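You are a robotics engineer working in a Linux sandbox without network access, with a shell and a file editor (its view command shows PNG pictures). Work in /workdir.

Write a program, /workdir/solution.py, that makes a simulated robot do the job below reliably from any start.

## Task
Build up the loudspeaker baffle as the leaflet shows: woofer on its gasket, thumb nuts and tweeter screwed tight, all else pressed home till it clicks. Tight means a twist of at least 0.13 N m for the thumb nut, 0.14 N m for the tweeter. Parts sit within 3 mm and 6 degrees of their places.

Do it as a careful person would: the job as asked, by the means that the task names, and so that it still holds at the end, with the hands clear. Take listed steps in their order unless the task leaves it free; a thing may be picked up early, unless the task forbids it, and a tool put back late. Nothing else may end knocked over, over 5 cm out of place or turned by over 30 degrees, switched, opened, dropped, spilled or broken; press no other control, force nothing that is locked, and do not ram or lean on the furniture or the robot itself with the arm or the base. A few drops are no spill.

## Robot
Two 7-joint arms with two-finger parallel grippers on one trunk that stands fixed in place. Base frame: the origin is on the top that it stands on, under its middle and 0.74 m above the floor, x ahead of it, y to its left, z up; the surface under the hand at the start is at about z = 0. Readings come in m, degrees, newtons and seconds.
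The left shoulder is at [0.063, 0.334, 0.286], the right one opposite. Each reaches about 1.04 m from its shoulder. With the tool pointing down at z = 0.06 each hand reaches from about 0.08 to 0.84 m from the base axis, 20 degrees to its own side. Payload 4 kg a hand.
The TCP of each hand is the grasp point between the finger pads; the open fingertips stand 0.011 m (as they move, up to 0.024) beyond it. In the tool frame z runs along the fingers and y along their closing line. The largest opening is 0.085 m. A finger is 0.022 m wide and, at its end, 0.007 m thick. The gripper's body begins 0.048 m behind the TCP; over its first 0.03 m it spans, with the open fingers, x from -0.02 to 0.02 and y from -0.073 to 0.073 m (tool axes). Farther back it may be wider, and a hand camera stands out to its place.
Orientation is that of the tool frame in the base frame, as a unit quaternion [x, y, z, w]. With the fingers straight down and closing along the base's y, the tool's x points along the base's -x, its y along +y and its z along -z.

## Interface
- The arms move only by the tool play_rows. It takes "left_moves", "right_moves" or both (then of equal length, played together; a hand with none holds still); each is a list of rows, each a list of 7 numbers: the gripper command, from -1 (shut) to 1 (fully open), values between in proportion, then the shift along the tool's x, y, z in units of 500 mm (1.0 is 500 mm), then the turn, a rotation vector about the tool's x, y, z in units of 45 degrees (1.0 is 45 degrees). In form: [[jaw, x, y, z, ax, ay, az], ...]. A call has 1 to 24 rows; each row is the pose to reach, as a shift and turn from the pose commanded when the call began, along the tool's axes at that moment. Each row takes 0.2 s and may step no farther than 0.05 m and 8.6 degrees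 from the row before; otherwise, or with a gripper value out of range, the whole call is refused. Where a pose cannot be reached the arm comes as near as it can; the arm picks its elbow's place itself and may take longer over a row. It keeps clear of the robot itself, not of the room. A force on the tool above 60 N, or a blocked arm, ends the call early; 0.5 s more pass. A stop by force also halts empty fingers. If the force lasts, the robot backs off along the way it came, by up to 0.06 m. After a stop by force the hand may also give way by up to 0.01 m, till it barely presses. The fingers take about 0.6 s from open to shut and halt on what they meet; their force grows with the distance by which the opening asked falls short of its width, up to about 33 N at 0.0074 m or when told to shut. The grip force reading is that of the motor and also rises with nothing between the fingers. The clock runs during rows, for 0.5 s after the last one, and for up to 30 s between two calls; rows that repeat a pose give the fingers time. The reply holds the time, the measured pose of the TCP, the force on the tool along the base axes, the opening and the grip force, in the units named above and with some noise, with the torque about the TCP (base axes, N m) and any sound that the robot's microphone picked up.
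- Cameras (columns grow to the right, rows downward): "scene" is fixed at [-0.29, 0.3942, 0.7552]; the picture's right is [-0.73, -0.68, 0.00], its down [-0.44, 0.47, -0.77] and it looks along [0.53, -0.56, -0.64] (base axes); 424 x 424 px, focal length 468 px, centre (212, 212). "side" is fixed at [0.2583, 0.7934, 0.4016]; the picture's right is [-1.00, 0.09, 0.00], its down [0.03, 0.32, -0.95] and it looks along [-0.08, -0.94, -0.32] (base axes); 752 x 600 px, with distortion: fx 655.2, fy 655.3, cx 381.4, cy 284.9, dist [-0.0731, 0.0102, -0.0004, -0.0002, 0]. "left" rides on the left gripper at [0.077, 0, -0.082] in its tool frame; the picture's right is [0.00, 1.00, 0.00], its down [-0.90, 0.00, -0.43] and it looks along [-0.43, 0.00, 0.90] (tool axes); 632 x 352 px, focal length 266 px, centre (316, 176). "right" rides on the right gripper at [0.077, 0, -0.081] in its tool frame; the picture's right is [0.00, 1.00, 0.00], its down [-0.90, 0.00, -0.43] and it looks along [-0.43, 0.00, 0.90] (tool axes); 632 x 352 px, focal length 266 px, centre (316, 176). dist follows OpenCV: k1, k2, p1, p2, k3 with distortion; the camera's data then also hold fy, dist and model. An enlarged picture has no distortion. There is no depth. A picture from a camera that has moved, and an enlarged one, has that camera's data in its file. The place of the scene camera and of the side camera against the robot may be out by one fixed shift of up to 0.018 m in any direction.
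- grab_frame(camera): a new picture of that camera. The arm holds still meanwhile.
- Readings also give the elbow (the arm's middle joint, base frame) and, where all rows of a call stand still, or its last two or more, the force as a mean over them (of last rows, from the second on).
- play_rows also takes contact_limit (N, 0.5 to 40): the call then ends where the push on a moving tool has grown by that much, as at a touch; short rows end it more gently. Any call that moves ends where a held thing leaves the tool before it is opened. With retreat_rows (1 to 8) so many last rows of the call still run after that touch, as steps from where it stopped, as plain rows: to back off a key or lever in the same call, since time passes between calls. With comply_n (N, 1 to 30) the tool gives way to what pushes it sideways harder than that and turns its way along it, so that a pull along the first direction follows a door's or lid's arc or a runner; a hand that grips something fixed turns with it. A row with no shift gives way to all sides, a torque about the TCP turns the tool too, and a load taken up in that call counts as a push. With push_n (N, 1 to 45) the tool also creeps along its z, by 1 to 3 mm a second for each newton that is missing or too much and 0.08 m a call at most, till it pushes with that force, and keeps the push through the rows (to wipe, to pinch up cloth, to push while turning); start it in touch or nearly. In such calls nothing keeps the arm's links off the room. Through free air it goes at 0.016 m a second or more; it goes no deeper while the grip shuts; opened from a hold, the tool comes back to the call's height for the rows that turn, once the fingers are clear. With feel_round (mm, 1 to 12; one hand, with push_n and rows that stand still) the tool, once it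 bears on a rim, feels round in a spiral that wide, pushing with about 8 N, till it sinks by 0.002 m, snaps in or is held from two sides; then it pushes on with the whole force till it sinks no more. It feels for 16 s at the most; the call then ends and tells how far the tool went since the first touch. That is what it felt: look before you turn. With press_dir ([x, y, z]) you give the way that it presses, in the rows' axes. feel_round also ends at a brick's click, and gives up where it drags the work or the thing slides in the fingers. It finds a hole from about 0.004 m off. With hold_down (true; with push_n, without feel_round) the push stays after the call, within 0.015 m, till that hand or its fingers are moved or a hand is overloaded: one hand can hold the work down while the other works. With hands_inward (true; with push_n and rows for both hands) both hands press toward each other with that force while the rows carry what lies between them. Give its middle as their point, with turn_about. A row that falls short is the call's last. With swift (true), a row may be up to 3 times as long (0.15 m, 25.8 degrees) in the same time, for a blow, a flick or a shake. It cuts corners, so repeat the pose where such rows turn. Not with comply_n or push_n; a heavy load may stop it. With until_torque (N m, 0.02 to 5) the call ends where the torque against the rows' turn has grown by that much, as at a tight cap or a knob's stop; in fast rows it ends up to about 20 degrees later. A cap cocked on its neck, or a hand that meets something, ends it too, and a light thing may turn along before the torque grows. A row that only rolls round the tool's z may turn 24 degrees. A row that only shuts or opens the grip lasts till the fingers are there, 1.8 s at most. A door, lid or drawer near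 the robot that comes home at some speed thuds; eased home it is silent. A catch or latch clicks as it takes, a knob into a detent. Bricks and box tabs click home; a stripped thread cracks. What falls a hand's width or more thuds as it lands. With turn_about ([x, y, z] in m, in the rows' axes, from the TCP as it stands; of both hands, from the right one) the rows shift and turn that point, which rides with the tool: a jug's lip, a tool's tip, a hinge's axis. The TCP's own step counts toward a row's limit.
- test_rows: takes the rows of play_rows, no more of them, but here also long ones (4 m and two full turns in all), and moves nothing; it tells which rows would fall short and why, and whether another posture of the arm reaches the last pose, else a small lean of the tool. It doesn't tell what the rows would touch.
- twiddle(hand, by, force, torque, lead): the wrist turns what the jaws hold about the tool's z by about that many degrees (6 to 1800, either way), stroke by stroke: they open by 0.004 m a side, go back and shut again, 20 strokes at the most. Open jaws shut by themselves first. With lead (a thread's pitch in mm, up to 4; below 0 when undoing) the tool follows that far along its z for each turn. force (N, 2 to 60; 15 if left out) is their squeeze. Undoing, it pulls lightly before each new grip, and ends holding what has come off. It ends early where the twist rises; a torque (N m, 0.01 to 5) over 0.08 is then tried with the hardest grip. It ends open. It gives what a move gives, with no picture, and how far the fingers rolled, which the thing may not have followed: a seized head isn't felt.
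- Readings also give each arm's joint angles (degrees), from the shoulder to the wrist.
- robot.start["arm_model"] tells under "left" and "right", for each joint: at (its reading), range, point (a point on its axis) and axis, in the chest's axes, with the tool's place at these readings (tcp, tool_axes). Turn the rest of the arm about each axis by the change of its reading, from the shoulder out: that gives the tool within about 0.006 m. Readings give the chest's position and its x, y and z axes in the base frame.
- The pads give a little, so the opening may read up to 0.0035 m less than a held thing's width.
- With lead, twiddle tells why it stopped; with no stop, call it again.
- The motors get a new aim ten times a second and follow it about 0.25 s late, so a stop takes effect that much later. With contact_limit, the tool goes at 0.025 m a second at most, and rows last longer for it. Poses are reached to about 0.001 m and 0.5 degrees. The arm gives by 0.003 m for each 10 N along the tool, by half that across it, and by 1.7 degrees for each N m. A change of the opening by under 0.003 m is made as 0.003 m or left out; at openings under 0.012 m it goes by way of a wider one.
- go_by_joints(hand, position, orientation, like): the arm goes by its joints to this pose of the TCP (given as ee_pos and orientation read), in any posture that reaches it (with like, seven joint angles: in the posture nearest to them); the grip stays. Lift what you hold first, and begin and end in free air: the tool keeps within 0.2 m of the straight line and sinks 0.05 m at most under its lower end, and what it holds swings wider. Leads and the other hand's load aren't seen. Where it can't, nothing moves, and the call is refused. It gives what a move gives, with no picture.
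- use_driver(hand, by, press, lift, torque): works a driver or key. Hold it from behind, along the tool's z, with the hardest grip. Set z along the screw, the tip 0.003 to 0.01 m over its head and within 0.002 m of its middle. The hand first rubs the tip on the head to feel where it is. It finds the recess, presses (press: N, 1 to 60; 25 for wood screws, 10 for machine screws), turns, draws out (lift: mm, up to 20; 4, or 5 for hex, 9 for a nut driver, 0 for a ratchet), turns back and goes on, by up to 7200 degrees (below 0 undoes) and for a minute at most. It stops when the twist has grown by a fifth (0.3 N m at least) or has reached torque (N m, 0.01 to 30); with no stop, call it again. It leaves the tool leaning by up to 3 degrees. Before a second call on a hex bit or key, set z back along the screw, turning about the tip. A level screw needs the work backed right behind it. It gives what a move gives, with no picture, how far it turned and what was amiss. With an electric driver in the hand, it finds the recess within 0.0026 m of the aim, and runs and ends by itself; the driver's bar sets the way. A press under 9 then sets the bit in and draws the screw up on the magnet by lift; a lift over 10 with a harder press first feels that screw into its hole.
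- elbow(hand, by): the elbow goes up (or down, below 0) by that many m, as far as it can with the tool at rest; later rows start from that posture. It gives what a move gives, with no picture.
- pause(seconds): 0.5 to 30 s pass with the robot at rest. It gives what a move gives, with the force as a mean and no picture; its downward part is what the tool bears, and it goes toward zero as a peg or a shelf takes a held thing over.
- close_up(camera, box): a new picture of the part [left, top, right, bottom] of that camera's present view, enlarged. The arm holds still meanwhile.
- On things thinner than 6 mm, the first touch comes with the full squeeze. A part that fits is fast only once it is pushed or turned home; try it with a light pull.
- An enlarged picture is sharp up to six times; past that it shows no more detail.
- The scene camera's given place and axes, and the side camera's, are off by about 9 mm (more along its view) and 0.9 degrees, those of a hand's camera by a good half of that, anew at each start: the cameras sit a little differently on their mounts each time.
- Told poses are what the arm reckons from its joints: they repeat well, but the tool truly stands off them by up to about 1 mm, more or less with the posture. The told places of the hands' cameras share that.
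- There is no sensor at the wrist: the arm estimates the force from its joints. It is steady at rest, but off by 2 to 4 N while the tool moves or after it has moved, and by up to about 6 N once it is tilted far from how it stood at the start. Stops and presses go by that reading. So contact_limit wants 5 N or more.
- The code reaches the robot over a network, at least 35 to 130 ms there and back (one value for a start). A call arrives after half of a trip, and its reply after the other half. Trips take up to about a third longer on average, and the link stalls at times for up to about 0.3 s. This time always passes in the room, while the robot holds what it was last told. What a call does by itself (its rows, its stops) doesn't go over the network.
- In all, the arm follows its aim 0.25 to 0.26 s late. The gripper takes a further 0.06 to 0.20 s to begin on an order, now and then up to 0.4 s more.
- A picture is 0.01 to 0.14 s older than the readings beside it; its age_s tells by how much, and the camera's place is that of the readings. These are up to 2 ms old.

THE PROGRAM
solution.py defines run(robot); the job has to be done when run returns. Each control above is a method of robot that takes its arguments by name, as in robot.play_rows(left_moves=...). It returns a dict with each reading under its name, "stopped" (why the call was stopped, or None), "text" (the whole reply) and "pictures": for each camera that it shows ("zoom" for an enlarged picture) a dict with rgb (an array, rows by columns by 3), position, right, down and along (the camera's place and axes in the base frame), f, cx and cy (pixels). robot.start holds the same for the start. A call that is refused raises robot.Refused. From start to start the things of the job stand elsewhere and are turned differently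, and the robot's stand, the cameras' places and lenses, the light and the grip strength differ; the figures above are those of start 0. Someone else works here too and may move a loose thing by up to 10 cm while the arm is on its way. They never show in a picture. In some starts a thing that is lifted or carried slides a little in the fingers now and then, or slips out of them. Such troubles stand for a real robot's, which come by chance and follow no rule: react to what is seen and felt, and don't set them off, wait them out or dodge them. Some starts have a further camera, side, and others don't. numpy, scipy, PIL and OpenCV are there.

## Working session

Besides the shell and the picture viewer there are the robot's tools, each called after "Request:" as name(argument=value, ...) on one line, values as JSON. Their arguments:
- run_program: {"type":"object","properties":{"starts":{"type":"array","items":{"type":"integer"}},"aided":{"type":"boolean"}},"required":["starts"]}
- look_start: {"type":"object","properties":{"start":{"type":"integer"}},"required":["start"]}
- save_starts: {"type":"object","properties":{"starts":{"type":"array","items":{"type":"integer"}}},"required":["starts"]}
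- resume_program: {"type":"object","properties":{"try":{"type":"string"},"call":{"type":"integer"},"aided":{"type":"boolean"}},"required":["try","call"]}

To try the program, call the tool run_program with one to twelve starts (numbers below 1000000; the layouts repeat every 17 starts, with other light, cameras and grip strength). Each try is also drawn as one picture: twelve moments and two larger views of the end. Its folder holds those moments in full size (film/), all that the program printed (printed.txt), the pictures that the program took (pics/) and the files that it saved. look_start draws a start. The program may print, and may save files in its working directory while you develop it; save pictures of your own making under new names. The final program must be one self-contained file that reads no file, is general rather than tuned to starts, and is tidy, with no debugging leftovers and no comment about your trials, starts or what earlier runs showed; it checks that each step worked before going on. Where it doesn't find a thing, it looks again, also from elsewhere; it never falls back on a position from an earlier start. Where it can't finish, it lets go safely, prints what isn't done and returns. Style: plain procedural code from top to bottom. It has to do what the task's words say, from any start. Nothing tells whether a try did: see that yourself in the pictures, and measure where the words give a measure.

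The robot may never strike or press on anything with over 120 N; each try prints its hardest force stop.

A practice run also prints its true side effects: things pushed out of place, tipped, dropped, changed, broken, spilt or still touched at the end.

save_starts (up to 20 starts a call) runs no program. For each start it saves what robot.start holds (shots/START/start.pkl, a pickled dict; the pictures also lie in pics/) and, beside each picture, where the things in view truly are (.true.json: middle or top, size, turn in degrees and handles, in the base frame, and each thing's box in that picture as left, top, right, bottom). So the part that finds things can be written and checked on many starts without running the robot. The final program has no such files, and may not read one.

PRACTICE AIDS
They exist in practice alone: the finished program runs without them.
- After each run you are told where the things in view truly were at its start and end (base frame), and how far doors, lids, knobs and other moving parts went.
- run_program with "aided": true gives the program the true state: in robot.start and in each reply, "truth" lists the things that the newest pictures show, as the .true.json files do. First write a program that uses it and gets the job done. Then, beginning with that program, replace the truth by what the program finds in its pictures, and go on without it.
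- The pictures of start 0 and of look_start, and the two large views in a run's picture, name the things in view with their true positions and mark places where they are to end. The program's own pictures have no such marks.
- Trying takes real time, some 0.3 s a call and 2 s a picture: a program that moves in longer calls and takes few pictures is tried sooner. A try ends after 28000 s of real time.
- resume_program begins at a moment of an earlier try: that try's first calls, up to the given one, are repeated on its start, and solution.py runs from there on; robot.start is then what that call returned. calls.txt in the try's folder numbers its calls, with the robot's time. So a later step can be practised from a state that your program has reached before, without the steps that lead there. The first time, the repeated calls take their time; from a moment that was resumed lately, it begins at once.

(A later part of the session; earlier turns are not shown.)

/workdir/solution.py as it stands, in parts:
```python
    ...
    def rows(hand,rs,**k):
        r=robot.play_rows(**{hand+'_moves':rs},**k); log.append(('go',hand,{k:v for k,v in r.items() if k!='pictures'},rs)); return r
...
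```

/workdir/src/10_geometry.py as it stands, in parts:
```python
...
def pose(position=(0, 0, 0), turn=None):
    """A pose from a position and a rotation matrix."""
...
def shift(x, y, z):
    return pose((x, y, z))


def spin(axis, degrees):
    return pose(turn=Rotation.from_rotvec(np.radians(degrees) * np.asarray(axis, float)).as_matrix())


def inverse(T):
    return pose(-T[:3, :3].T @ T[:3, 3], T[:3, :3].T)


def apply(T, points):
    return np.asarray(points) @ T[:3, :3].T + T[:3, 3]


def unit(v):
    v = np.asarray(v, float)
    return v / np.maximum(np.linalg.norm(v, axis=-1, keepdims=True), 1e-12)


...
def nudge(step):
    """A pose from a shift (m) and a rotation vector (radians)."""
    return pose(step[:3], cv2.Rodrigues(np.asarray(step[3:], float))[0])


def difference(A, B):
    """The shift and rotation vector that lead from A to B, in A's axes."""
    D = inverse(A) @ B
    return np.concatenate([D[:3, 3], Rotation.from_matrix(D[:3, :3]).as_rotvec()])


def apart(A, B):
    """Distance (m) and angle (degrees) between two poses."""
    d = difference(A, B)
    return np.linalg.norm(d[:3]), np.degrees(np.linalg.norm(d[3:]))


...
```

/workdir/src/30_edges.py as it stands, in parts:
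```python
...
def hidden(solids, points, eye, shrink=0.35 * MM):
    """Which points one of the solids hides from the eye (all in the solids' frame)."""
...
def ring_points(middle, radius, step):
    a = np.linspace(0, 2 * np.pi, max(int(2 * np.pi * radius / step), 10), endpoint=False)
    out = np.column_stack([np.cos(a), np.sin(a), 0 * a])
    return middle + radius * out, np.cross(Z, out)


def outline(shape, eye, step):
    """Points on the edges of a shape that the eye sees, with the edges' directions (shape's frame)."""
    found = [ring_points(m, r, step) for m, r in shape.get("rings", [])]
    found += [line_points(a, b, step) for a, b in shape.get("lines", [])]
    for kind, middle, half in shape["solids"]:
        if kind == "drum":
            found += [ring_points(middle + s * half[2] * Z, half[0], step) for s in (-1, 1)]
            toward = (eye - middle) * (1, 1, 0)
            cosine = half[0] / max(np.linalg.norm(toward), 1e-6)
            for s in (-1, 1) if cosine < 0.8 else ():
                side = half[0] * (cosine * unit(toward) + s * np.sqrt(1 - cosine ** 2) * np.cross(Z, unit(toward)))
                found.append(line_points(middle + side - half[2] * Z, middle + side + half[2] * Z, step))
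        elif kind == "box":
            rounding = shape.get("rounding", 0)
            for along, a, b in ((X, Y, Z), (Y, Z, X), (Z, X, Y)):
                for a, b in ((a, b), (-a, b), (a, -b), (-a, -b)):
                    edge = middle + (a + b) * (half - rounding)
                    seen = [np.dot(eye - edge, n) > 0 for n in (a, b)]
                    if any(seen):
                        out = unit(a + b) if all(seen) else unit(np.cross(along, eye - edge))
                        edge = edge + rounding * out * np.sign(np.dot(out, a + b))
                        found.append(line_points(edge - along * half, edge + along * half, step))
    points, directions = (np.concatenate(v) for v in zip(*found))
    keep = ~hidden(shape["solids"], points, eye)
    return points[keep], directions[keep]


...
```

View /workdir/pics/a.png

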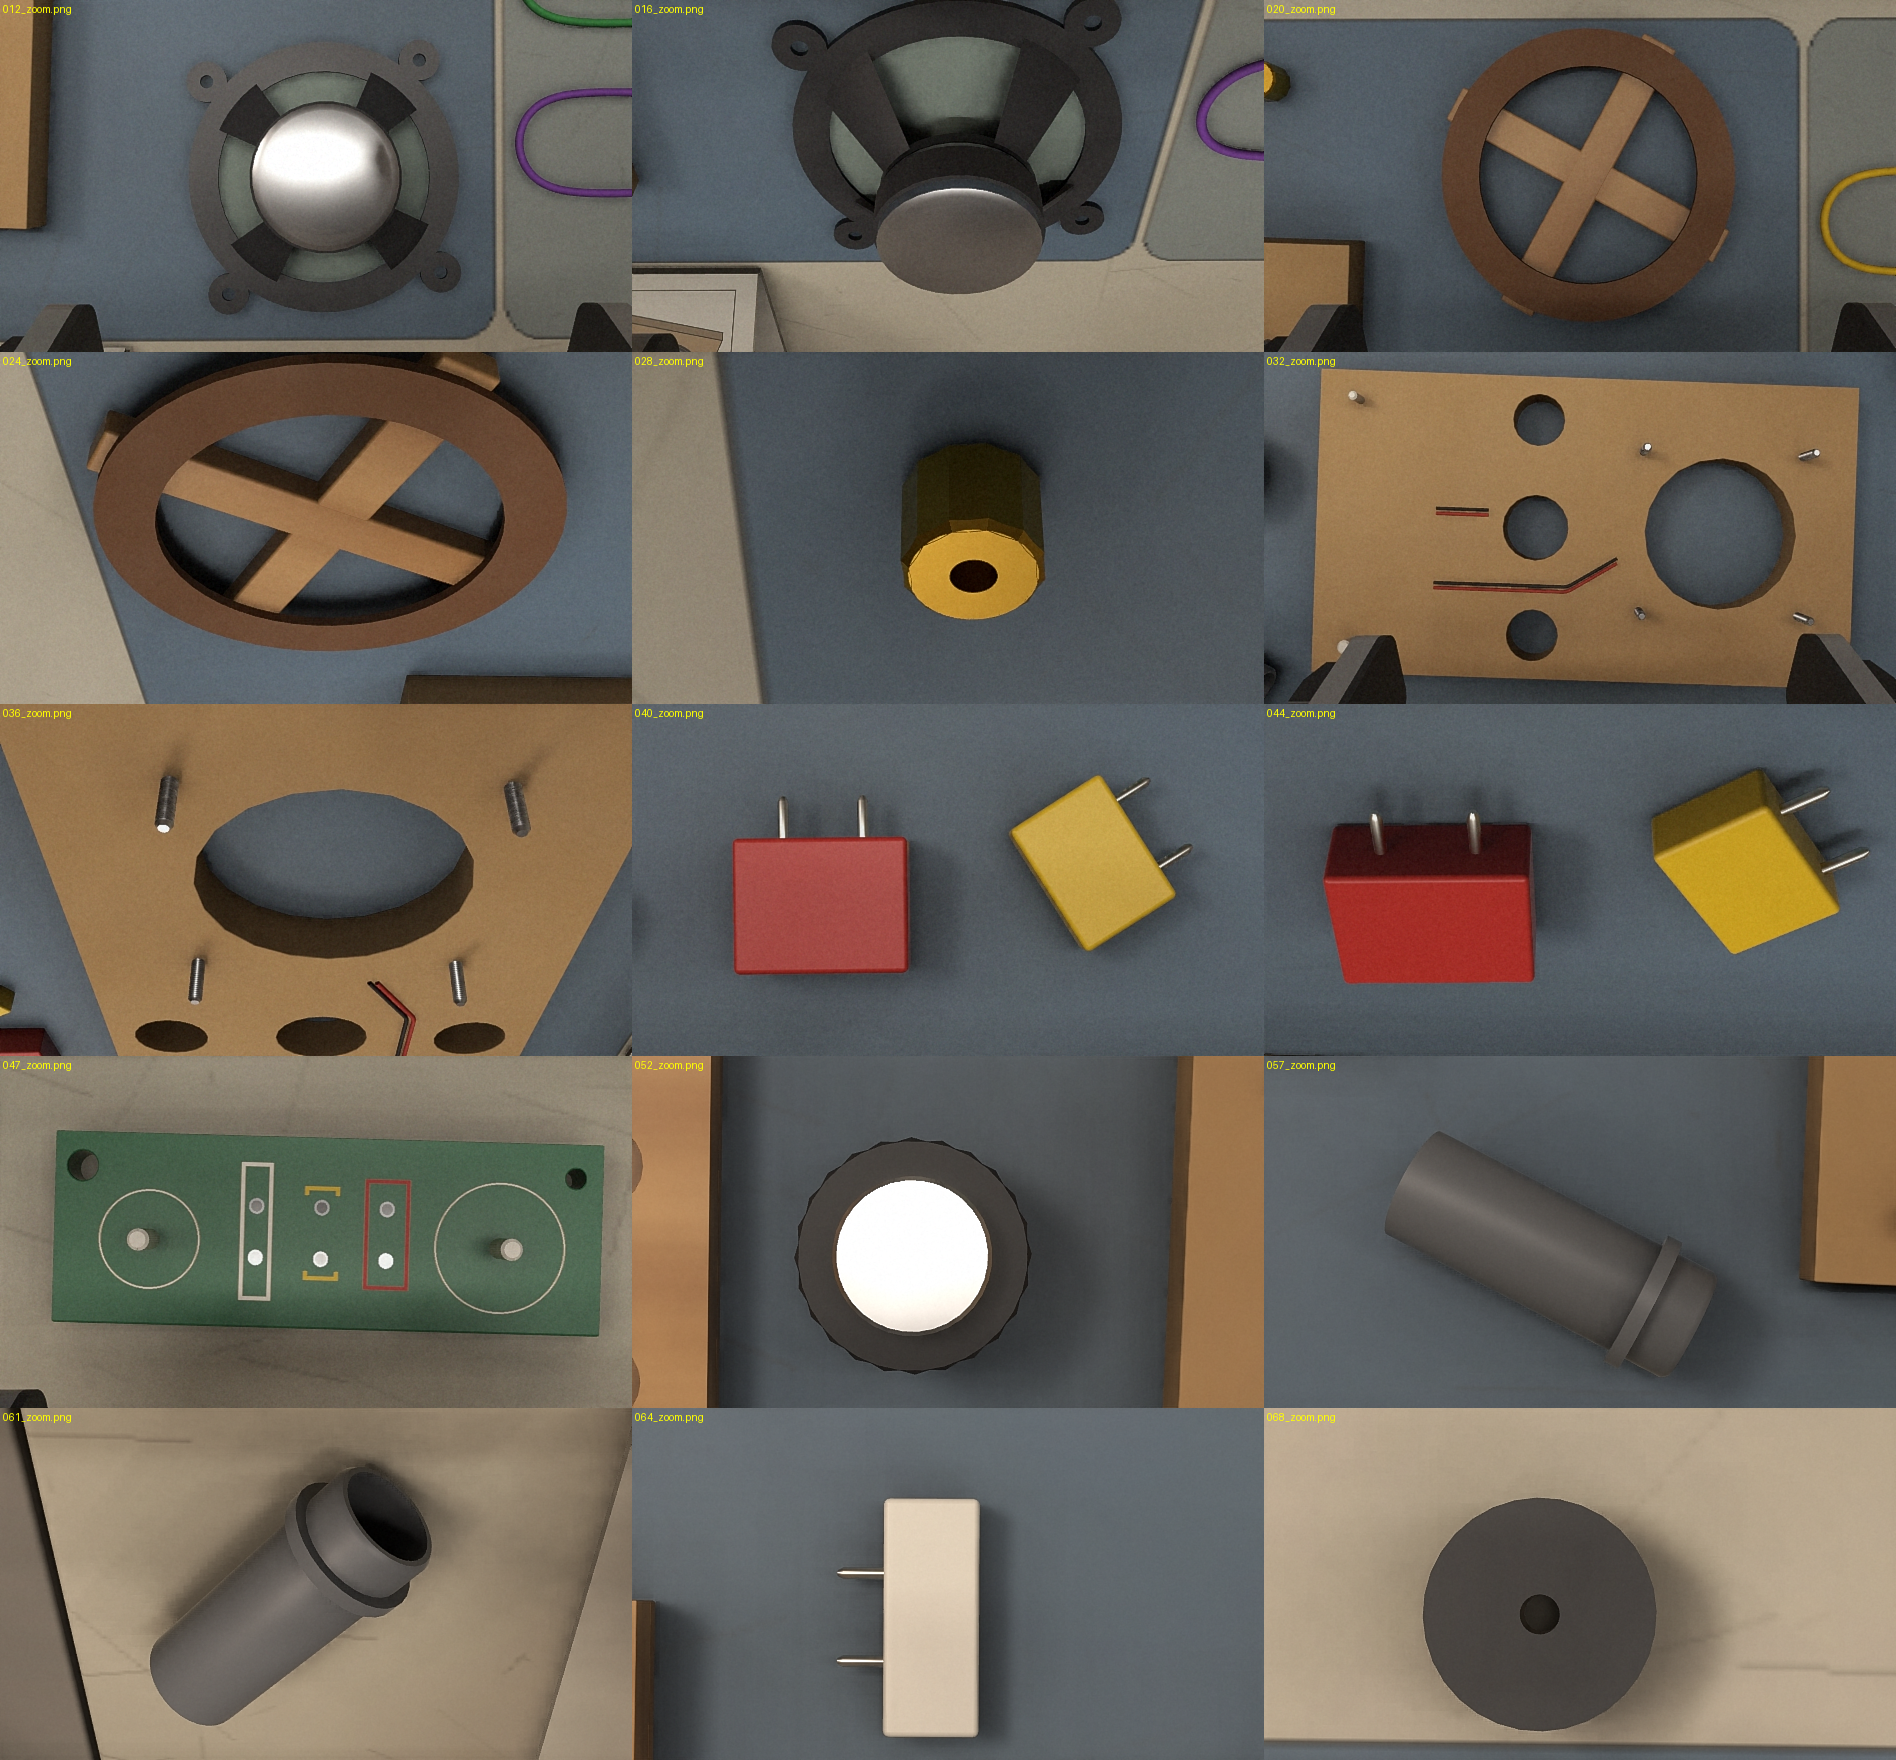

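```bash
cd /workdir; cat > src/20_parts.py <<'E'

# ---------------------------------------------------------------- the parts (given in mm, z up as assembled)

def box(x0, x1, y0, y1, z0, z1):
    return "box", np.array([x0 + x1, y0 + y1, z0 + z1]) * MM / 2, np.array([x1 - x0, y1 - y0, z1 - z0]) * MM / 2


def drum(radius, z0, z1, x=0, y=0):
    return "drum", np.array([x, y, (z0 + z1) / 2]) * MM, np.array([radius, radius, (z1 - z0) / 2]) * MM


def ring(radius, z, x=0, y=0):
    return np.array([x, y, z]) * MM, radius * MM


def line(a, b):
    return np.array(a) * MM, np.array(b) * MM


def at(x, y, z):
    return shift(x * MM, y * MM, z * MM)


def hold(width, half, low, high, frame=np.eye(4)):
    """Where the pads may lie: they close along the frame's y, on a face from -half to half and from low to high."""
    x, z = np.meshgrid(np.linspace(-half, half, 5), np.linspace(low, high, 15))
    return dict(frame=frame, width=width * MM, face=np.column_stack([x.ravel(), z.ravel()]) * MM)


def leaded(length, thickness, height):
    return dict(solids=[box(-length / 2, length / 2, -thickness / 2, thickness / 2, 0, height),
                        drum(0.6, -7.5, 0, -7.5), drum(0.6, -7.5, 0, 7.5)], rounding=0.8 * MM,
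                holds=[hold(length, thickness / 2 - 0.5, 0, height, spin(Z, 90))],
                turn=180, leans=range(-60, 61, 5), floor=-1 * MM, entry=8 * MM, rests=[spin(X, 90)])


def coil(radius):
    return dict(solids=[drum(radius, 0, 2), drum(radius, 18, 20)], bulk=[drum(radius - 1.5, 2, 18)],
                rings=[ring(3.25, 20)], holds=[hold(2 * radius, 2, 0, 20)],
                turn=15, leans=range(-45, 46, 15), floor=1.5 * MM, entry=13.5 * MM, rests=[np.eye(4)])


EARS = [(x, y) for x in (-47.4, 47.4) for y in (-47.4, 47.4)]

# solids have edges that a picture shows; bulk only hides things and is in the way; rings and lines are further edges.
# turn: the part is the same after so many degrees.  leans: how the tool may lean against its z when fitting it.
# floor: how low the fingertips may reach on it.  entry: how far over its place it first meets what takes it.
# rests: how it lies on a bench, the handiest way first.
KINDS = {
    "baffle": dict(
        solids=[box(-160, 160, -90, 90, 0, 18), drum(4, 18, 28, 136, 72), drum(2.7, 18, 28, 136, -72),
                *(drum(2.5, 18, 35, x - 80, y) for x, y in EARS)],
        rings=[ring(44.6, 18, -80), ring(19.2, 18, 30), ring(15.1, 18, 30, 64), ring(15.1, 18, 30, -64)],
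        turn=360, rests=[np.eye(4)]),
    "stand": dict(solids=[box(-67, 67, -8, 8, 0, 8), box(-8, 8, -67, 67, 0, 8)], turn=90, rests=[np.eye(4)]),
    "gasket": dict(
        solids=[], bulk=[], rings=[ring(63, 3), ring(47, 3)], body=[drum(63, 0, 3)],
        holds=[hold(16, 8, 0, 3, at(0, 55, 0)), hold(16, 8, 0, 3, at(0, 55, 0) @ spin(Z, 180))],
        turn=15, leans=[0], floor=-1 * MM, entry=17 * MM, rests=[np.eye(4)]),
    "woofer": dict(
        solids=[drum(60, 0, 3), drum(26.5, 36, 52), *(drum(9, 0, 3, x, y) for x, y in EARS)],
        bulk=[drum(40, 3, 11), drum(32, 11, 21), drum(24, 21, 36)],
        rings=[ring(3, 3, x, y) for x, y in EARS],
        holds=[hold(53, 2, 36, 52, spin(Z, a)) for a in (0, 30, 60)],
        turn=90, leans=[0], floor=32 * MM, entry=14 * MM, rests=[np.eye(4)]),
    "nut": dict(
        solids=[drum(8.3, 1, 13)], rings=[ring(7.5, 14), ring(2.7, 14)], bulk=[drum(7.5, 0, 14)],
        holds=[hold(16.5, 1.5, 1, 13)], turn=15, leans=[0], floor=5 * MM, entry=11 * MM, rests=[np.eye(4)]),
    "tweeter": dict(
        solids=[drum(18.8, 0, 12), drum(25.7, 12, 28), drum(16.2, 28, 36)],
        holds=[hold(51.5, 2, 12, 28)], turn=15, leans=[0], floor=17 * MM, entry=12 * MM, rests=[np.eye(4)]),
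    "board": dict(
        solids=[box(-28, 28, -80, 80, 0, 12), drum(3, 12, 25.5, -3, 52), drum(3, 12, 25.5, -3, -50.7)],
        rings=[ring(4.5, 12, 18, 72), ring(3.16, 12, 18, -72),
               *(ring(2.2, 12, x, y) for x in (-7.5, 7.5) for y in (21, 1.8, -17.4))],
        holds=[hold(56, 11, 0, 12, spin(Z, a)) for a in (90, -90)],
        turn=360, leans=range(-30, 31, 15), floor=3 * MM, entry=10 * MM, rests=[np.eye(4)]),
    "treble capacitor": leaded(27, 10, 20),
    "bass capacitor": leaded(32, 13, 25),
    "resistor": leaded(40, 9, 16),
    "large coil": coil(19),
    "small coil": coil(14.5),
    "tube": dict(
        solids=[drum(15, 0, 80), drum(18, 12, 15)], rings=[ring(13, 0), ring(13, 80)],
        holds=[hold(30, 2, 48, 76)], turn=15, leans=range(-60, 61, 15), floor=40 * MM, entry=12 * MM,
        rests=[np.eye(4), spin(Y, 92.7)]),
}

# The leaflet's steps: the part, what takes it, its place there, and how it is made fast.
STEPS = [
    ("gasket", "baffle", at(-80, 0, 18), "lay"),
    ("woofer", "baffle", at(-80, 0, 21), "lay"),
    *(("nut", "baffle", at(x - 80, y, 24), "screw") for x, y in (EARS[0], EARS[3], EARS[1], EARS[2])),
    ("tweeter", "baffle", at(30, 0, 6), "screw"),
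    ("board", "baffle", at(118, 0, 18), "press"),
    ("treble capacitor", "board", at(0, 1.8, 12), "press"),
    ("bass capacitor", "board", at(0, -17.4, 12), "press"),
    ("resistor", "board", at(0, 21, 12), "press"),
    ("large coil", "board", at(-3, -50.7, 12), "press"),
    ("small coil", "board", at(-3, 52, 12), "press"),
    ("tube", "baffle", at(30, 64, 6), "press"),
    ("tube", "baffle", at(30, -64, 6), "press"),
]

# What must not be touched, with some air round it: the robot's own posts (base frame), the rest (the mat's frame).
POSTS = [drum(62, 0, 340, 60, 330), drum(62, 0, 340, 60, -330), drum(54, 0, 90), box(-120, 88, -33, 33, 78, 120),
         box(-150, 10, -25, 25, 100, 600)]
FURNITURE = [
    ([box(-5, 60, -240, 198, -10, 335)], at(168, 0, 0) @ spin(Y, 33)),
    ([box(250, 400, -240, 198, 0, 110), box(420, 500, -900, 900, 0, 900), box(-120, 38, -330, -275, 0, 22),
      box(-170, 125, -560, -392, 0, 30), box(-95, 125, -560, -398, 0, 138), box(-170, -95, -560, -430, 0, 85),
      box(-200, 200, -900, -540, 0, 140), box(165, 420, -900, -500, 0, 300),
      box(-170, 170, 480, 900, 0, 70), box(165, 420, 480, 900, 0, 300)], np.eye(4)),
]


def masses(kind):
    """The solids of a kind of part that hide what lies behind them."""
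    return kind["solids"] + kind.get("bulk", [])


def body(kind):
    """The solids of a kind of part that a hand has to keep clear of."""
    return kind.get("body") or masses(kind)


def skin(solids, step=6 * MM):
    """Points spread over the solids' sides."""
    points = []
    for shape, middle, half in solids:
        x, y, z = (np.linspace(-h, h, int(2 * h / step) + 2) for h in half)
        if shape == "drum":
            rim = ring_points(np.zeros(3), half[0], step)[0]
        else:
            rim = np.array([(a, b, 0) for a in x for b in y if abs(a) == half[0] or abs(b) == half[1]])
        points += [middle + rim + height * Z for height in z]
    return np.concatenate(points)


def resting(kind, rest):
    """The part's pose when it lies in that way with its middle over the origin."""
    points = apply(rest, skin(body(kind)))
    middle = (points.min(0) + points.max(0)) / 2
    return shift(-middle[0], -middle[1], -points[:, 2].min()) @ rest

E
python - <<'E'
import re
s=open('/workdir/src/30_edges.py').read()
s=s.replace('keep = ~hidden(shape["solids"], points, eye)','keep = ~hidden(masses(shape), points, eye)')
s=s.replace('max(int(2 * np.pi * radius / step), 10)','4 * int(np.pi * radius / step / 2 + 1)')
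open('/workdir/src/30_edges.py','w').write(s)
E
cat > src/40_room.py <<'E'

# ---------------------------------------------------------------- where an arm can go

SHOULDERS = {"left": np.array([0.06, 0.33, 0.2857]), "right": np.array([0.06, -0.33, 0.2857])}
UPPER_ARM, FOREARM, WRIST = 0.4208, 0.3144, 0.3095
WIDEST = 85.3 * MM
DOWN = spin(X, 180)


def fingertip(opening):
    """How far the fingertips stand beyond the TCP: they come forward as the jaws close."""
    return np.sqrt((57.5 * MM) ** 2 - (37 * MM - (WIDEST - opening) / 2) ** 2) - 33 * MM


def pads(opening):
    """The fingers as solids in the tool's frame."""
    y, z = opening / MM / 2, fingertip(opening) / MM
    return [solid for s in (-1, 1) for solid in (box(-11, 11, *sorted((s * y, s * (y + 7.5))), z - 38, z),
                                                 box(-14, 14, *sorted((s * (y + 2), s * (y + 16))), z - 60, z - 25))]


def hand_balls(opening):
    """The hand as balls (x, y, z, radius) in the tool's frame."""
    y, z = opening / MM / 2, fingertip(opening) / MM
    half = [(x, y + 3.5, z - back, 3.5) for x in (-7.5, -2.5, 2.5, 7.5) for back in (3.5, 9, 15, 21, 28, 35)]
    half += [(x, y + out, z, 0) for x in (-11, 11) for out in (0, 7)]
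    half += [(x, y + out, z - back, 6) for x in (-8, 8) for out, back in ((7, 31), (12, 38), (18, 44), (24, 51))]
    half += [(x, t * (y + 25) + (1 - t) * 62, z - 88 + 37 * t, 12) for x in (-5, 5) for t in (0, 0.4, 0.75)]
    half += [(x, t * (y + 7) + (1 - t) * 13, -70 + t * (z + 25), 8) for x in (-13, 13) for t in (0.1, 0.5, 0.9)]
    half += [(0, 15, -72, 24), (-45, 10, -84, 16), (-45, 10, -100, 16), (66, 26, -138, 23), (86, 6, -82, 17)]
    whole = half + [(x, -y, z, r) for x, y, z, r in half]
    whole += [(60, 0, -96, 18), (88, 0, -97, 18), (66, 0, -138, 23), (0, 0, -310, 55)]
    whole += [(0, 0, z, 44) for z in (-108, -135, -165, -200, -235, -270)]
    return np.array(whole) * MM


def load_balls(kind, T):
    """A part as balls, with T its pose in the tool's frame."""
    points = apply(T, skin(body(kind), 12 * MM))
    return np.column_stack([points, np.full(len(points), 1 * MM)])


def obstacles(job, but=None):
    """All that is in a hand's way, as (solids, pose)."""
    found = [(POSTS, np.eye(4))] + [(solids, job["mat"] @ T) for solids, T in FURNITURE]
    return found + [(body(KINDS[t["name"]]), t["pose"]) for t in job["things"] if t is not but]


def clearance(bodies, tools, balls, enough=30 * MM):
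    """For each tool pose, the least gap between its balls and the bench or the bodies."""
    points = (balls[:, :3] @ tools[:, :3, :3].transpose(0, 2, 1) + tools[:, None, :3, 3]).reshape(-1, 3)
    radii = np.tile(balls[:, 3], len(tools))
    gaps, lowest = np.minimum(points[:, 2] - radii, enough), points[:, 2] - radii - enough
    for solids, T in bodies:
        for shape, middle, half in solids:
            centre, reach = apply(T, middle), np.abs(T[:3, :3]) @ half
            near = np.flatnonzero(lowest < centre[2] + reach[2])
            for k in (1, 0):
                near = near[np.abs(points[near, k] - centre[k]) < reach[k] + radii[near] + enough]
            out = np.abs((points[near] - centre) @ T[:3, :3])
            if shape == "drum":
                out[:, 0], out[:, 1] = np.hypot(out[:, 0], out[:, 1]), -1
            out -= half
            gap = np.linalg.norm(np.maximum(out, 0), axis=1) + np.minimum(out.max(1), 0)
            gaps[near] = np.minimum(gaps[near], gap - radii[near])
    return gaps.reshape(len(tools), -1).min(1)


def about(axis, angles):
    return Rotation.from_rotvec(np.outer(angles, axis))


def stances(hand, tools):
    """Tool poses in terms that suit the arm: the wrist's distance and bearing from the shoulder, the TCP's height,
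    the tool's lean (two numbers) and its roll, which is 0 with the camera on the far side (m and radians)."""
    wrist = tools[:, :3, 3] - WRIST * tools[:, :3, 2] - SHOULDERS[hand]
    bearing = np.arctan2(wrist[:, 1], wrist[:, 0])
    local = (about(Z, -bearing) * Rotation.from_matrix(tools[:, :3, :3])).as_matrix()
    lean = unit(np.cross(-Z, local[:, :, 2])) * np.arccos(np.clip(-local[:, 2:, 2], -1, 1))
    camera = Rotation.from_rotvec(-lean).apply(local[:, :, 0])
    return np.column_stack([np.hypot(wrist[:, 0], wrist[:, 1]), bearing, tools[:, 2, 3], lean[:, :2],
                            np.arctan2(camera[:, 1], camera[:, 0])])


def tools_at(hand, stance):
    """The inverse of stances."""
    distance, bearing, height, lean_x, lean_y, roll = stance.T
    turns = about(Z, bearing) * Rotation.from_rotvec(np.column_stack([lean_x, lean_y, 0 * roll])) * about(Z, roll)
    tools = np.tile(np.eye(4), (len(stance), 1, 1))
    tools[:, :3, :3] = turns.as_matrix() @ DOWN[:3, :3]
    tools[:, :3, 3] = SHOULDERS[hand] + about(Z, bearing).apply(X) * distance[:, None] + WRIST * tools[:, :3, 2]
    tools[:, 2, 3] = height
    return tools


def joint_angles(hand, tools):
    """The joint angles (degrees) for each tool pose, with the elbow straight up."""
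    wrist = tools[:, :3, 3] - WRIST * tools[:, :3, 2] - SHOULDERS[hand]
    bearing, out = np.arctan2(wrist[:, 1], wrist[:, 0]), np.hypot(wrist[:, 0], wrist[:, 1])
    bend = np.arccos(np.clip(((wrist ** 2).sum(1) - UPPER_ARM ** 2 - FOREARM ** 2) / (2 * UPPER_ARM * FOREARM), -1, 1))
    pitch = np.arctan2(out, wrist[:, 2]) - np.arctan2(FOREARM * np.sin(bend), UPPER_ARM + FOREARM * np.cos(bend))
    rest = (about(Z, bearing) * about(Y, pitch + bend)).inv().as_matrix() @ tools[:, :3, :3] * (-1, -1, 1)
    sign = np.where(rest[:, 0, 2] < 0, -1, 1)
    side = 1 if hand == "left" else -1
    return np.degrees(np.column_stack([
        -side * bearing, pitch, 0 * bend, bend, side * np.arctan2(sign * rest[:, 1, 2], sign * rest[:, 0, 2]),
        sign * np.arccos(np.clip(rest[:, 2, 2], -1, 1)), side * np.arctan2(sign * rest[:, 2, 1], -sign * rest[:, 2, 0])]))


def strain(hand, tools):
    """How awkward each tool pose is for the arm: 0 when easy, infinite when out of reach."""
    joints, stance = np.abs(joint_angles(hand, tools)), stances(hand, tools)
    shares = [(joints[:, 3] - 130) / 13, (45 - joints[:, 3]) / 25, (joints[:, 5] - 95) / 18, (joints[:, 0] - 110) / 50,
              (np.degrees(np.abs(stance[:, 5])) - 100) / 65]
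    shares = np.maximum(shares, 0)
    return np.where((shares > 1).any(0) | (stance[:, 0] < 0.15), np.inf, 2 * (shares ** 2).sum(0))


def between(hand, a, b):
    """Tool poses from one stance to another, in small steps."""
    count = int(max(np.abs(b - a) / (0.008, 0.015, 0.008, 0.02, 0.02, 0.06))) + 2
    return tools_at(hand, np.linspace(a, b, count))


def route(hand, start, goal, bodies, balls, room=12 * MM):
    """The lowest way up, across and down from start to goal that keeps clear: its three legs, or None."""
    ends = np.array([start, goal])
    a, b = stances(hand, ends)
    gaps = clearance(bodies, ends, balls)
    for height in np.arange(min(a[2], b[2]), 0.42, 0.015):
        up, over = a.copy(), b.copy()
        up[2], over[2] = max(a[2], height), max(b[2], height)
        legs = [between(hand, a, up), between(hand, up, over), between(hand, over, b)]
        gone = np.linalg.norm(legs[1][:, None, :3, 3] - ends[:, :3, 3], axis=2)
        needs = [gaps[0], (gaps + 0.15 * gone).min(1), gaps[1]]
        if all((clearance(bodies, legs[k], balls) > np.minimum(needs[k], room) - 1 * MM).all() for k in (1, 0, 2)):
            return legs
    return None

E
cat > src/50_move.py <<'E'

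# ---------------------------------------------------------------- moving a hand

def require(condition, what):
    """Break off the present attempt unless the condition holds."""
    if not condition:
        raise RuntimeError(what)


def command(job, control, **arguments):
    reply = getattr(job["robot"], control)(**arguments)
    if "left_ee_pos" in reply:
        job["reading"] = reply
        job["clicks"] += reply["text"].count("click")
    return reply


def tool_pose(job, hand):
    return pose(job["reading"][hand + "_ee_pos"], Rotation.from_quat(job["reading"][hand + "_orientation"]).as_matrix())


def opening(job, hand):
    return job["reading"][hand + "_gripper_width"]


def raised(T, height):
    return shift(0, 0, height) @ T


def rows_from(job, hand, start, tools):
    steps = [difference(start, T) for T in tools]
    return {hand + "_moves": [[job["jaw"][hand], *(d[:3] / 0.5).tolist(), *(np.degrees(d[3:]) / 45).tolist()]
                              for d in steps]}


def play(job, hand, tools, **options):
    """Take the tool through these poses, one a row; the last reply."""
    start = tool_pose(job, hand)
    for first in range(0, len(tools), 20):
        some = tools[first:first + 20]
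        reply = command(job, "play_rows", **rows_from(job, hand, start, some), **options)
        if reply["stopped"]:
            break
        start = some[-1]
    return reply


def paced(tools, stride):
    """Rows along a finely stepped way, slower at its ends."""
    steps = np.array([apart(a, b) for a, b in zip(tools, tools[1:])])
    effort = np.concatenate([[0], np.cumsum(np.maximum(steps[:, 0] / stride, steps[:, 1] / 8) + 1e-9)])
    count = int(effort[-1]) + 2
    marks = np.interp(np.arange(1, count + 1), [0, 1, count - 1, count], [0, 0.5, count - 1.5, count - 1])
    places = np.interp(marks / (count - 1) * effort[-1], effort, np.arange(len(tools)))
    firsts = np.minimum(places.astype(int), len(tools) - 2)
    return [tools[k] @ nudge((p - k) * difference(tools[k], tools[k + 1])) for k, p in zip(firsts, places)]


def straight(job, hand, goal, stride=0.03, rest=0, **options):
    """Move the tool along a straight line, and keep it there for some rows."""
    return play(job, hand, paced([tool_pose(job, hand), goal], stride) + [goal] * rest, **options)


def settle(job, hand, goal, within=0.3 * MM):
    """Bring the tool as exactly to a nearby pose as its joints allow."""
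    for _ in range(4):
        distance, angle = apart(tool_pose(job, hand), goal)
        if distance < within and angle < within / MM:
            break
        require(not straight(job, hand, goal, rest=1)["stopped"], "the hand met something")


def set_jaws(job, hand, width):
    job["jaw"][hand] = float(np.clip(2 * width / WIDEST - 1, -1, 1))
    return play(job, hand, [tool_pose(job, hand)])


def reachable(job, hand, tools):
    """Whether the arm says that it can follow these poses from where it stands."""
    some = [tools[int(k)] for k in np.linspace(0, len(tools) - 1, min(len(tools), 24))]
    try:
        reply = command(job, "test_rows", **rows_from(job, hand, tool_pose(job, hand), some))
    except job["robot"].Refused:
        return False
    return "every row is in reach" in reply["text"]


def way_to(job, hand, start, goal, load=None, width=WIDEST):
    """Rows that lead clear of everything from start to goal, or None; load is (thing, its pose in the tool's frame)."""
    balls = hand_balls(width)
    if load:
        balls = np.concatenate([balls, load_balls(KINDS[load[0]["name"]], load[1])])
    legs = route(hand, start, goal, obstacles(job, load and load[0]), balls)
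    if legs is None:
        return None
    legs = [leg for leg in legs if apart(leg[0], leg[-1]) > (1 * MM, 0) or apart(leg[0], leg[-1])[1] > 0.5]
    return [T for leg in legs for T in paced(leg, 0.035 if load else 0.045)] + [goal]


def travel(job, hand, goal, load=None):
    """Go to a pose in free air."""
    tools = way_to(job, hand, tool_pose(job, hand), goal, load, opening(job, hand))
    require(tools and reachable(job, hand, tools), "no way leads there")
    require(not play(job, hand, tools)["stopped"], "the hand was stopped on its way")
    settle(job, hand, goal, 1.5 * MM)


def parking(hand):
    side = 1 if hand == "left" else -1
    return tools_at(hand, np.array([[0.36, 0.6 * side, 0.3, 0, 0, 0]]))[0]


def straighten(job, hand, goal):
    """Go by the joints to a high pose, so that the arm ends with its elbow up and its wrist unwound."""
    command(job, "go_by_joints", hand=hand, position=goal[:3, 3].tolist(),
            orientation=Rotation.from_matrix(goal[:3, :3]).as_quat().tolist(),
            like=joint_angles(hand, goal[None])[0].tolist())


def park(job, hand):
    """Take an empty hand out of the way."""
    if apart(tool_pose(job, hand), parking(hand))[0] > 0.02:
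        travel(job, hand, parking(hand))


def other(hand):
    return "right" if hand == "left" else "left"

E
cat > src/60_plan.py <<'E'

# ---------------------------------------------------------------- choosing how to take and bring a part

BACK = 45 * MM
STEEPEST = 61


def grip_on(place, lean, supports):
    """The tool's pose in a hold's frame that lays the pads on most of its face, or None.

    The fingertips stay over the supports, given as (the hold's frame, the height to stay over).
    """
    turn = spin(Y, 180 + lean)
    across, along = turn[[0, 2], 0], turn[[0, 2], 2]
    middle = place["face"].mean(0)
    tips = middle + np.mgrid[-24:24.1:0.5, -24:24.1:0.5].reshape(2, -1).T * MM
    for frame, level in supports:
        up = frame[2, [0, 2]]
        tips = tips[tips @ up - 11 * MM * abs(across @ up) + frame[2, 3] > level - 1e-6]
    offsets = place["face"] - tips[:, None]
    inside = np.minimum(11 * MM - np.abs(offsets @ across), 18 * MM - np.abs(offsets @ along + 18 * MM))
    cover = np.clip(inside / (3 * MM), 0, 1).mean(1)
    if not len(tips) or cover.max() < 0.03:
        return None, 0
    best = np.argmax(cover - 2 * np.linalg.norm(tips - 8 * MM * along - middle, axis=1))
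    return shift(tips[best, 0], 0, tips[best, 1]) @ turn @ shift(0, 0, -fingertip(place["width"])), cover[best]


def ease(hand, tools, width, bodies):
    """For each pose in which the fingers are to shut or open: its cost, the opening and the shift that leads away."""
    best = np.full(len(tools), np.inf), np.zeros(len(tools)), np.zeros((len(tools), 3))
    upward = np.tile(BACK * Z, (len(tools), 1))
    for extra, spare, away in ((0, 16, upward), (1, 8, upward), (2, 10, -BACK * tools[:, :3, 2])):
        gap = min(width + spare * MM, WIDEST)
        line_out = np.repeat(tools[None], 4, 0)
        line_out[:, :, :3, 3] += np.array([0.08, 0.35, 0.7, 1])[:, None, None] * away
        cost = extra + np.maximum(strain(hand, tools), strain(hand, line_out[-1]))
        some = np.flatnonzero(cost < best[0])
        if not len(some):
            continue
        room = clearance(bodies, line_out[:, some].reshape(-1, 4, 4), hand_balls(gap)).reshape(4, -1).min(0)
        room = np.minimum(room, clearance(bodies, line_out[-1, some], hand_balls(WIDEST)))
        free = np.minimum(*(clearance(bodies, tools[some], hand_balls(w)) for w in (gap, width))) > -1.1 * MM
        cost[some] += np.where(free & (room > 0.5 * MM), 12 * np.exp(-np.maximum(room, 0) / (1.5 * MM)), np.inf)
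        better = some[cost[some] < best[0][some]]
        best[0][better], best[1][better], best[2][better] = cost[better], gap, away[better]
    return best


def upright_ways(kind, poses, frame, lean):
    """Of the poses and their look-alike turns, those in which the leaning tool comes from above and closes level."""
    turned = np.array([T @ spin(Z, angle) for T in poses for angle in range(0, 360, kind["turn"])])
    tools = turned @ frame @ spin(Y, 180 + lean)
    good = (np.abs(tools[:, 2, 1]) < 0.08) & (-tools[:, 2, 2] > np.cos(np.radians(STEEPEST)))
    return turned[good], np.flatnonzero(good) // (360 // kind["turn"])


def transfers(job, thing, sources, targets, final, extras=None):
    """Ways to take the thing from one of the source poses to one of the target poses, the easiest first."""
    kind, bodies, plans = KINDS[thing["name"]], obstacles(job, thing), []
    for place in kind["holds"]:
        for lean in kind["leans"] if final else range(-180, 180, 15):
            (starts, source), (ends, target) = (upright_ways(kind, p, place["frame"], lean) for p in (sources, targets))
            if not len(starts) or not len(ends):
                continue
            supports = [(starts[0] @ place["frame"], thing["ground"] + 1.2 * MM),
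                        (ends[0] @ place["frame"], ends[0][2, 3] + kind["floor"] if final else 1.5 * MM)]
            grip, cover = grip_on(place, lean, supports)
            if grip is None:
                continue
            grip = place["frame"] @ grip
            tilts = np.degrees(np.arccos(np.clip([-(T @ grip)[2, 2] for T in (starts[0], ends[0])], -1, 1)))
            for hand in SHOULDERS:
                taking = ease(hand, starts @ grip, place["width"], bodies)
                if np.isinf(taking[0]).all():
                    continue
                leaving = ease(hand, ends @ grip, place["width"], bodies)
                rolls = [stances(hand, T @ grip)[:, 5] for T in (starts, ends)]
                cost = taking[0][:, None] + leaving[0] + 0.3 * np.abs(rolls[0][:, None] - rolls[1])
                cost += ((tilts / 40) ** 2).sum() - 2 * cover + (0 if extras is None else extras[target])
                for number in set(source):
                    mine = np.where((source == number)[:, None], cost, np.inf)
                    for i, j in zip(*np.unravel_index(np.argsort(mine, None)[:12:4], cost.shape)):
                        if np.isfinite(mine[i, j]):
                            plans.append(dict(cost=cost[i, j], hand=hand, grip=grip, width=place["width"], final=final,
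                                              source=number, start=starts[i], end=ends[j],
                                              taking=(taking[1][i], taking[2][i]), leaving=(leaving[1][j], leaving[2][j])))
    return sorted(plans, key=lambda plan: plan["cost"])


def free_spots(job, thing, count=5):
    """Places on the mat, near the thing, with room all round."""
    grid = apply(job["mat"], np.mgrid[-0.19:0.13:0.02, -0.31:0.32:0.02, 0:1].reshape(3, -1).T)
    radius = np.linalg.norm(np.ptp(skin(body(KINDS[thing["name"]])), axis=0)) / 2
    heights = np.array([pose(p) for p in grid])
    flat = [(solids, shift(0, 0, 0.5) @ T) for solids, T in obstacles(job, thing)]
    room = clearance(flat, shift(0, 0, 0.5) @ heights, np.array([[0, 0, 0.005, radius]]), 0.05)
    cost = np.where(room > 5 * MM, 0.1 * np.linalg.norm(grid - thing["pose"][:3, 3], axis=1) - room, np.inf)
    spots = []
    while len(spots) < count and np.isfinite(cost.min()):
        spots.append(grid[cost.argmin()])
        cost[np.linalg.norm(grid - spots[-1], axis=1) < 0.07] = np.inf
    return spots


def detours(job, thing, goal):
    """Ways to lay the thing on a free spot so that it can be taken better from there."""
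    kind, plans = KINDS[thing["name"]], []
    for rank, rest in enumerate(kind["rests"]):
        yaws = [0] if kind["turn"] < 90 and rest[2, 2] > 0.99 else range(0, 360, 30)
        stops = [pose(spot) @ spin(Z, yaw) @ resting(kind, rest) for spot in free_spots(job, thing) for yaw in yaws]
        onward = np.full(len(stops), 30.0 + 10 * rank)
        for plan in transfers(job, dict(thing, ground=0), stops, [goal], True) if stops else ():
            onward[plan["source"]] = min(onward[plan["source"]], plan["cost"])
        plans += transfers(job, thing, [thing["pose"]], stops, False, onward + 4) if stops else []
    return plans


def plans_for(job, thing, goal):
    """Ways to go on with the thing, straight to its goal or by way of a free spot, the easiest first."""
    plans = transfers(job, thing, [thing["pose"]], [goal], True)
    if not plans or plans[0]["cost"] > 7:
        plans += detours(job, thing, goal)
    return sorted(plans, key=lambda plan: plan["cost"])

E
cat > tools/truthjob.py <<'E'
import json,glob,pickle
NAMES={'loudspeaker baffle':'baffle','woofer gasket':'gasket','woofer':'woofer','thumb nut':'nut','tweeter':'tweeter','crossover board':'board','treble capacitor':'treble capacitor','bass capacitor':'bass capacitor','ceramic resistor':'resistor','large coil':'large coil','small coil':'small coil','port tube':'tube'}
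MATS={0:(.372,-.09),1:(.372,-.09),2:(.372,-.29),3:(.322,-.04),4:(.422,-.29),5:(.372,-.29),8:(.372,-.19),16:(.372,-.04)}
def from_truth(t):
    name=NAMES.get(t['name'])
    if not name: return None
    k=KINDS[name];c=t['centre']
    R_=np.eye(4) if t['tilt']<10 else spin(Y,92.7) if name=='tube' else spin(X,90)
    z=t['foot_top_z'][0] if name=='gasket' else 0
    return dict(name=name,pose=shift(c[0],c[1],z)@spin(Z,t['yaw'])@resting(k,R_),ground=0,fitted=False)
def layout(s):
    th={}
    for f in glob.glob(f'/workdir/shots/{s}/pics/*.true.json'):
        for t in json.load(open(f))['things']: th[(t['name'],tuple(t['centre']))]=t
    things=[x for x in map(from_truth,th.values()) if x]
    g=[t for t in things if t['name']=='gasket'][0]
    things.append(dict(name='stand',pose=shift(0,0,-g['pose'][2,3])@g['pose']@spin(Z,45),ground=0,fitted=False))
    return dict(things=things,mat=shift(*MATS.get(s,(.372,-.09)),0))
E
cat > tools/plantest.py <<'E'
import sys,time
for f in ('10_geometry','20_parts','30_edges','40_room','50_move','60_plan'): exec(open(f'/workdir/src/{f}.py').read())
exec(open('/workdir/tools/truthjob.py').read())
def tilt(T): return int(round(np.degrees(np.arccos(np.clip(-T[2,2],-1,1)))))
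for s in map(int,sys.argv[1:]):
    job=layout(s);out=[];t0=time.time()
    for name,host,place,how in STEPS:
        c=[t for t in job['things'] if t['name']==name and not t['fitted']]
        if not c: out.append(name+':-');continue
        th=c[0];goal=[t for t in job['things'] if t['name']==host][0]['pose']@place;d=name[:6]+':'
        for k in range(3):
            P=plans_for(job,th,goal)
            if not P: d+='NONE(%.2f,%.2f)'%tuple(th['pose'][:2,3]);break
            p=P[0];d+='%s%d/%d(%.0f)'%(p['hand'][0].upper(),tilt(p['start']@p['grip']),tilt(p['end']@p['grip']),p['cost'])
            a=pose(p['taking'][1])@p['start']@p['grip'];b=raised(p['end'],.03)@p['grip']
            if way_to(job,p['hand'],a,b,(th,inverse(p['grip'])),p['width']) is None: d+='!noway'
            th['pose']=p['end']
            if p['final']: break
            d+='>'
        th['pose']=goal;th['fitted']=True;out.append(d)
    print(s,'%.0fs'%(time.time()-t0),' '.join(out),flush=True)
E
timeout 500 python tools/plantest.py 0 1 2 3 4
```

```text
0 10s gasket:L0/0(-0) woofer:R0/0(-2) nut:R15/15(2)>R0/0(-1) nut:L0/0(-1) nut:L45/45(7)>R0/0(-1) nut:L0/0(-1) tweete:R0/0(-1) board:L0/0(-1) treble:L30/60(4) bass c:L35/55(3) resist:L50/40(3) large :L15/15(-1) small :L0/0(-1) tube:R3/3(4)>L48/45(1) tube:R33/60(2)
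1 12s gasket:L0/0(-0) woofer:R0/0(-2) nut:L0/0(-1) nut:L0/0(-1) nut:L0/0(-1) nut:R0/0(-1) tweete:R0/0(-1) board:L0/0(-1) treble:L35/55(3) bass c:R0/0(6)>L35/55(3) resist:NONE(0.15,-0.27) large :L0/0(-1) small :L15/15(-0) tube:NONE(0.60,-0.36) tube:R0/0(-2)
2 10s gasket:R0/0(-0) woofer:R0/0(-2) nut:L0/0(-1) nut:R15/15(3)>L0/0(-1) nut:L15/15(2)>R0/0(-1) nut:L0/0(-1) tweete:R0/0(-1) board:R0/0(-1) treble:R50/40(5) bass c:R45/45(5) resist:NONE(0.43,-0.62) large :R15/15(-1) small :R30/30(0) tube:R33/60(2) tube:R18/18(7)!noway>L33/60(2)
3 9s gasket:R0/0(-0) woofer:R0/0(-2) nut:L0/0(-1) nut:L0/0(-1) nut:R30/30(5)>L0/0(-1) nut:R0/0(-1) tweete:R0/0(4) board:L0/0(-0) treble:L35/55(4) bass c:L35/55(3) resist:L30/30(9)>L45/45(4) large :R15/15(-1) small :L0/0(-1) tube:L33/60(2) tube:L48/45(1)
4 15s gasket:R0/0(-0) woofer:L0/0(-2) nut:L30/30(3)>L0/0(-1) nut:R0/0(1) nut:L0/0(-1) nut:L0/0(-1) tweete:R0/0(-1) board:R0/0(-1) treble:R15/15(9)>R50/40(4) bass c:NONE(0.47,-0.63) resist:R30/30(10)>R50/40(4) large :R30/30(0) small :R15/15(-0) tube:NONE(0.64,-0.59) tube:R18/18(5)>L33/60(2)
```

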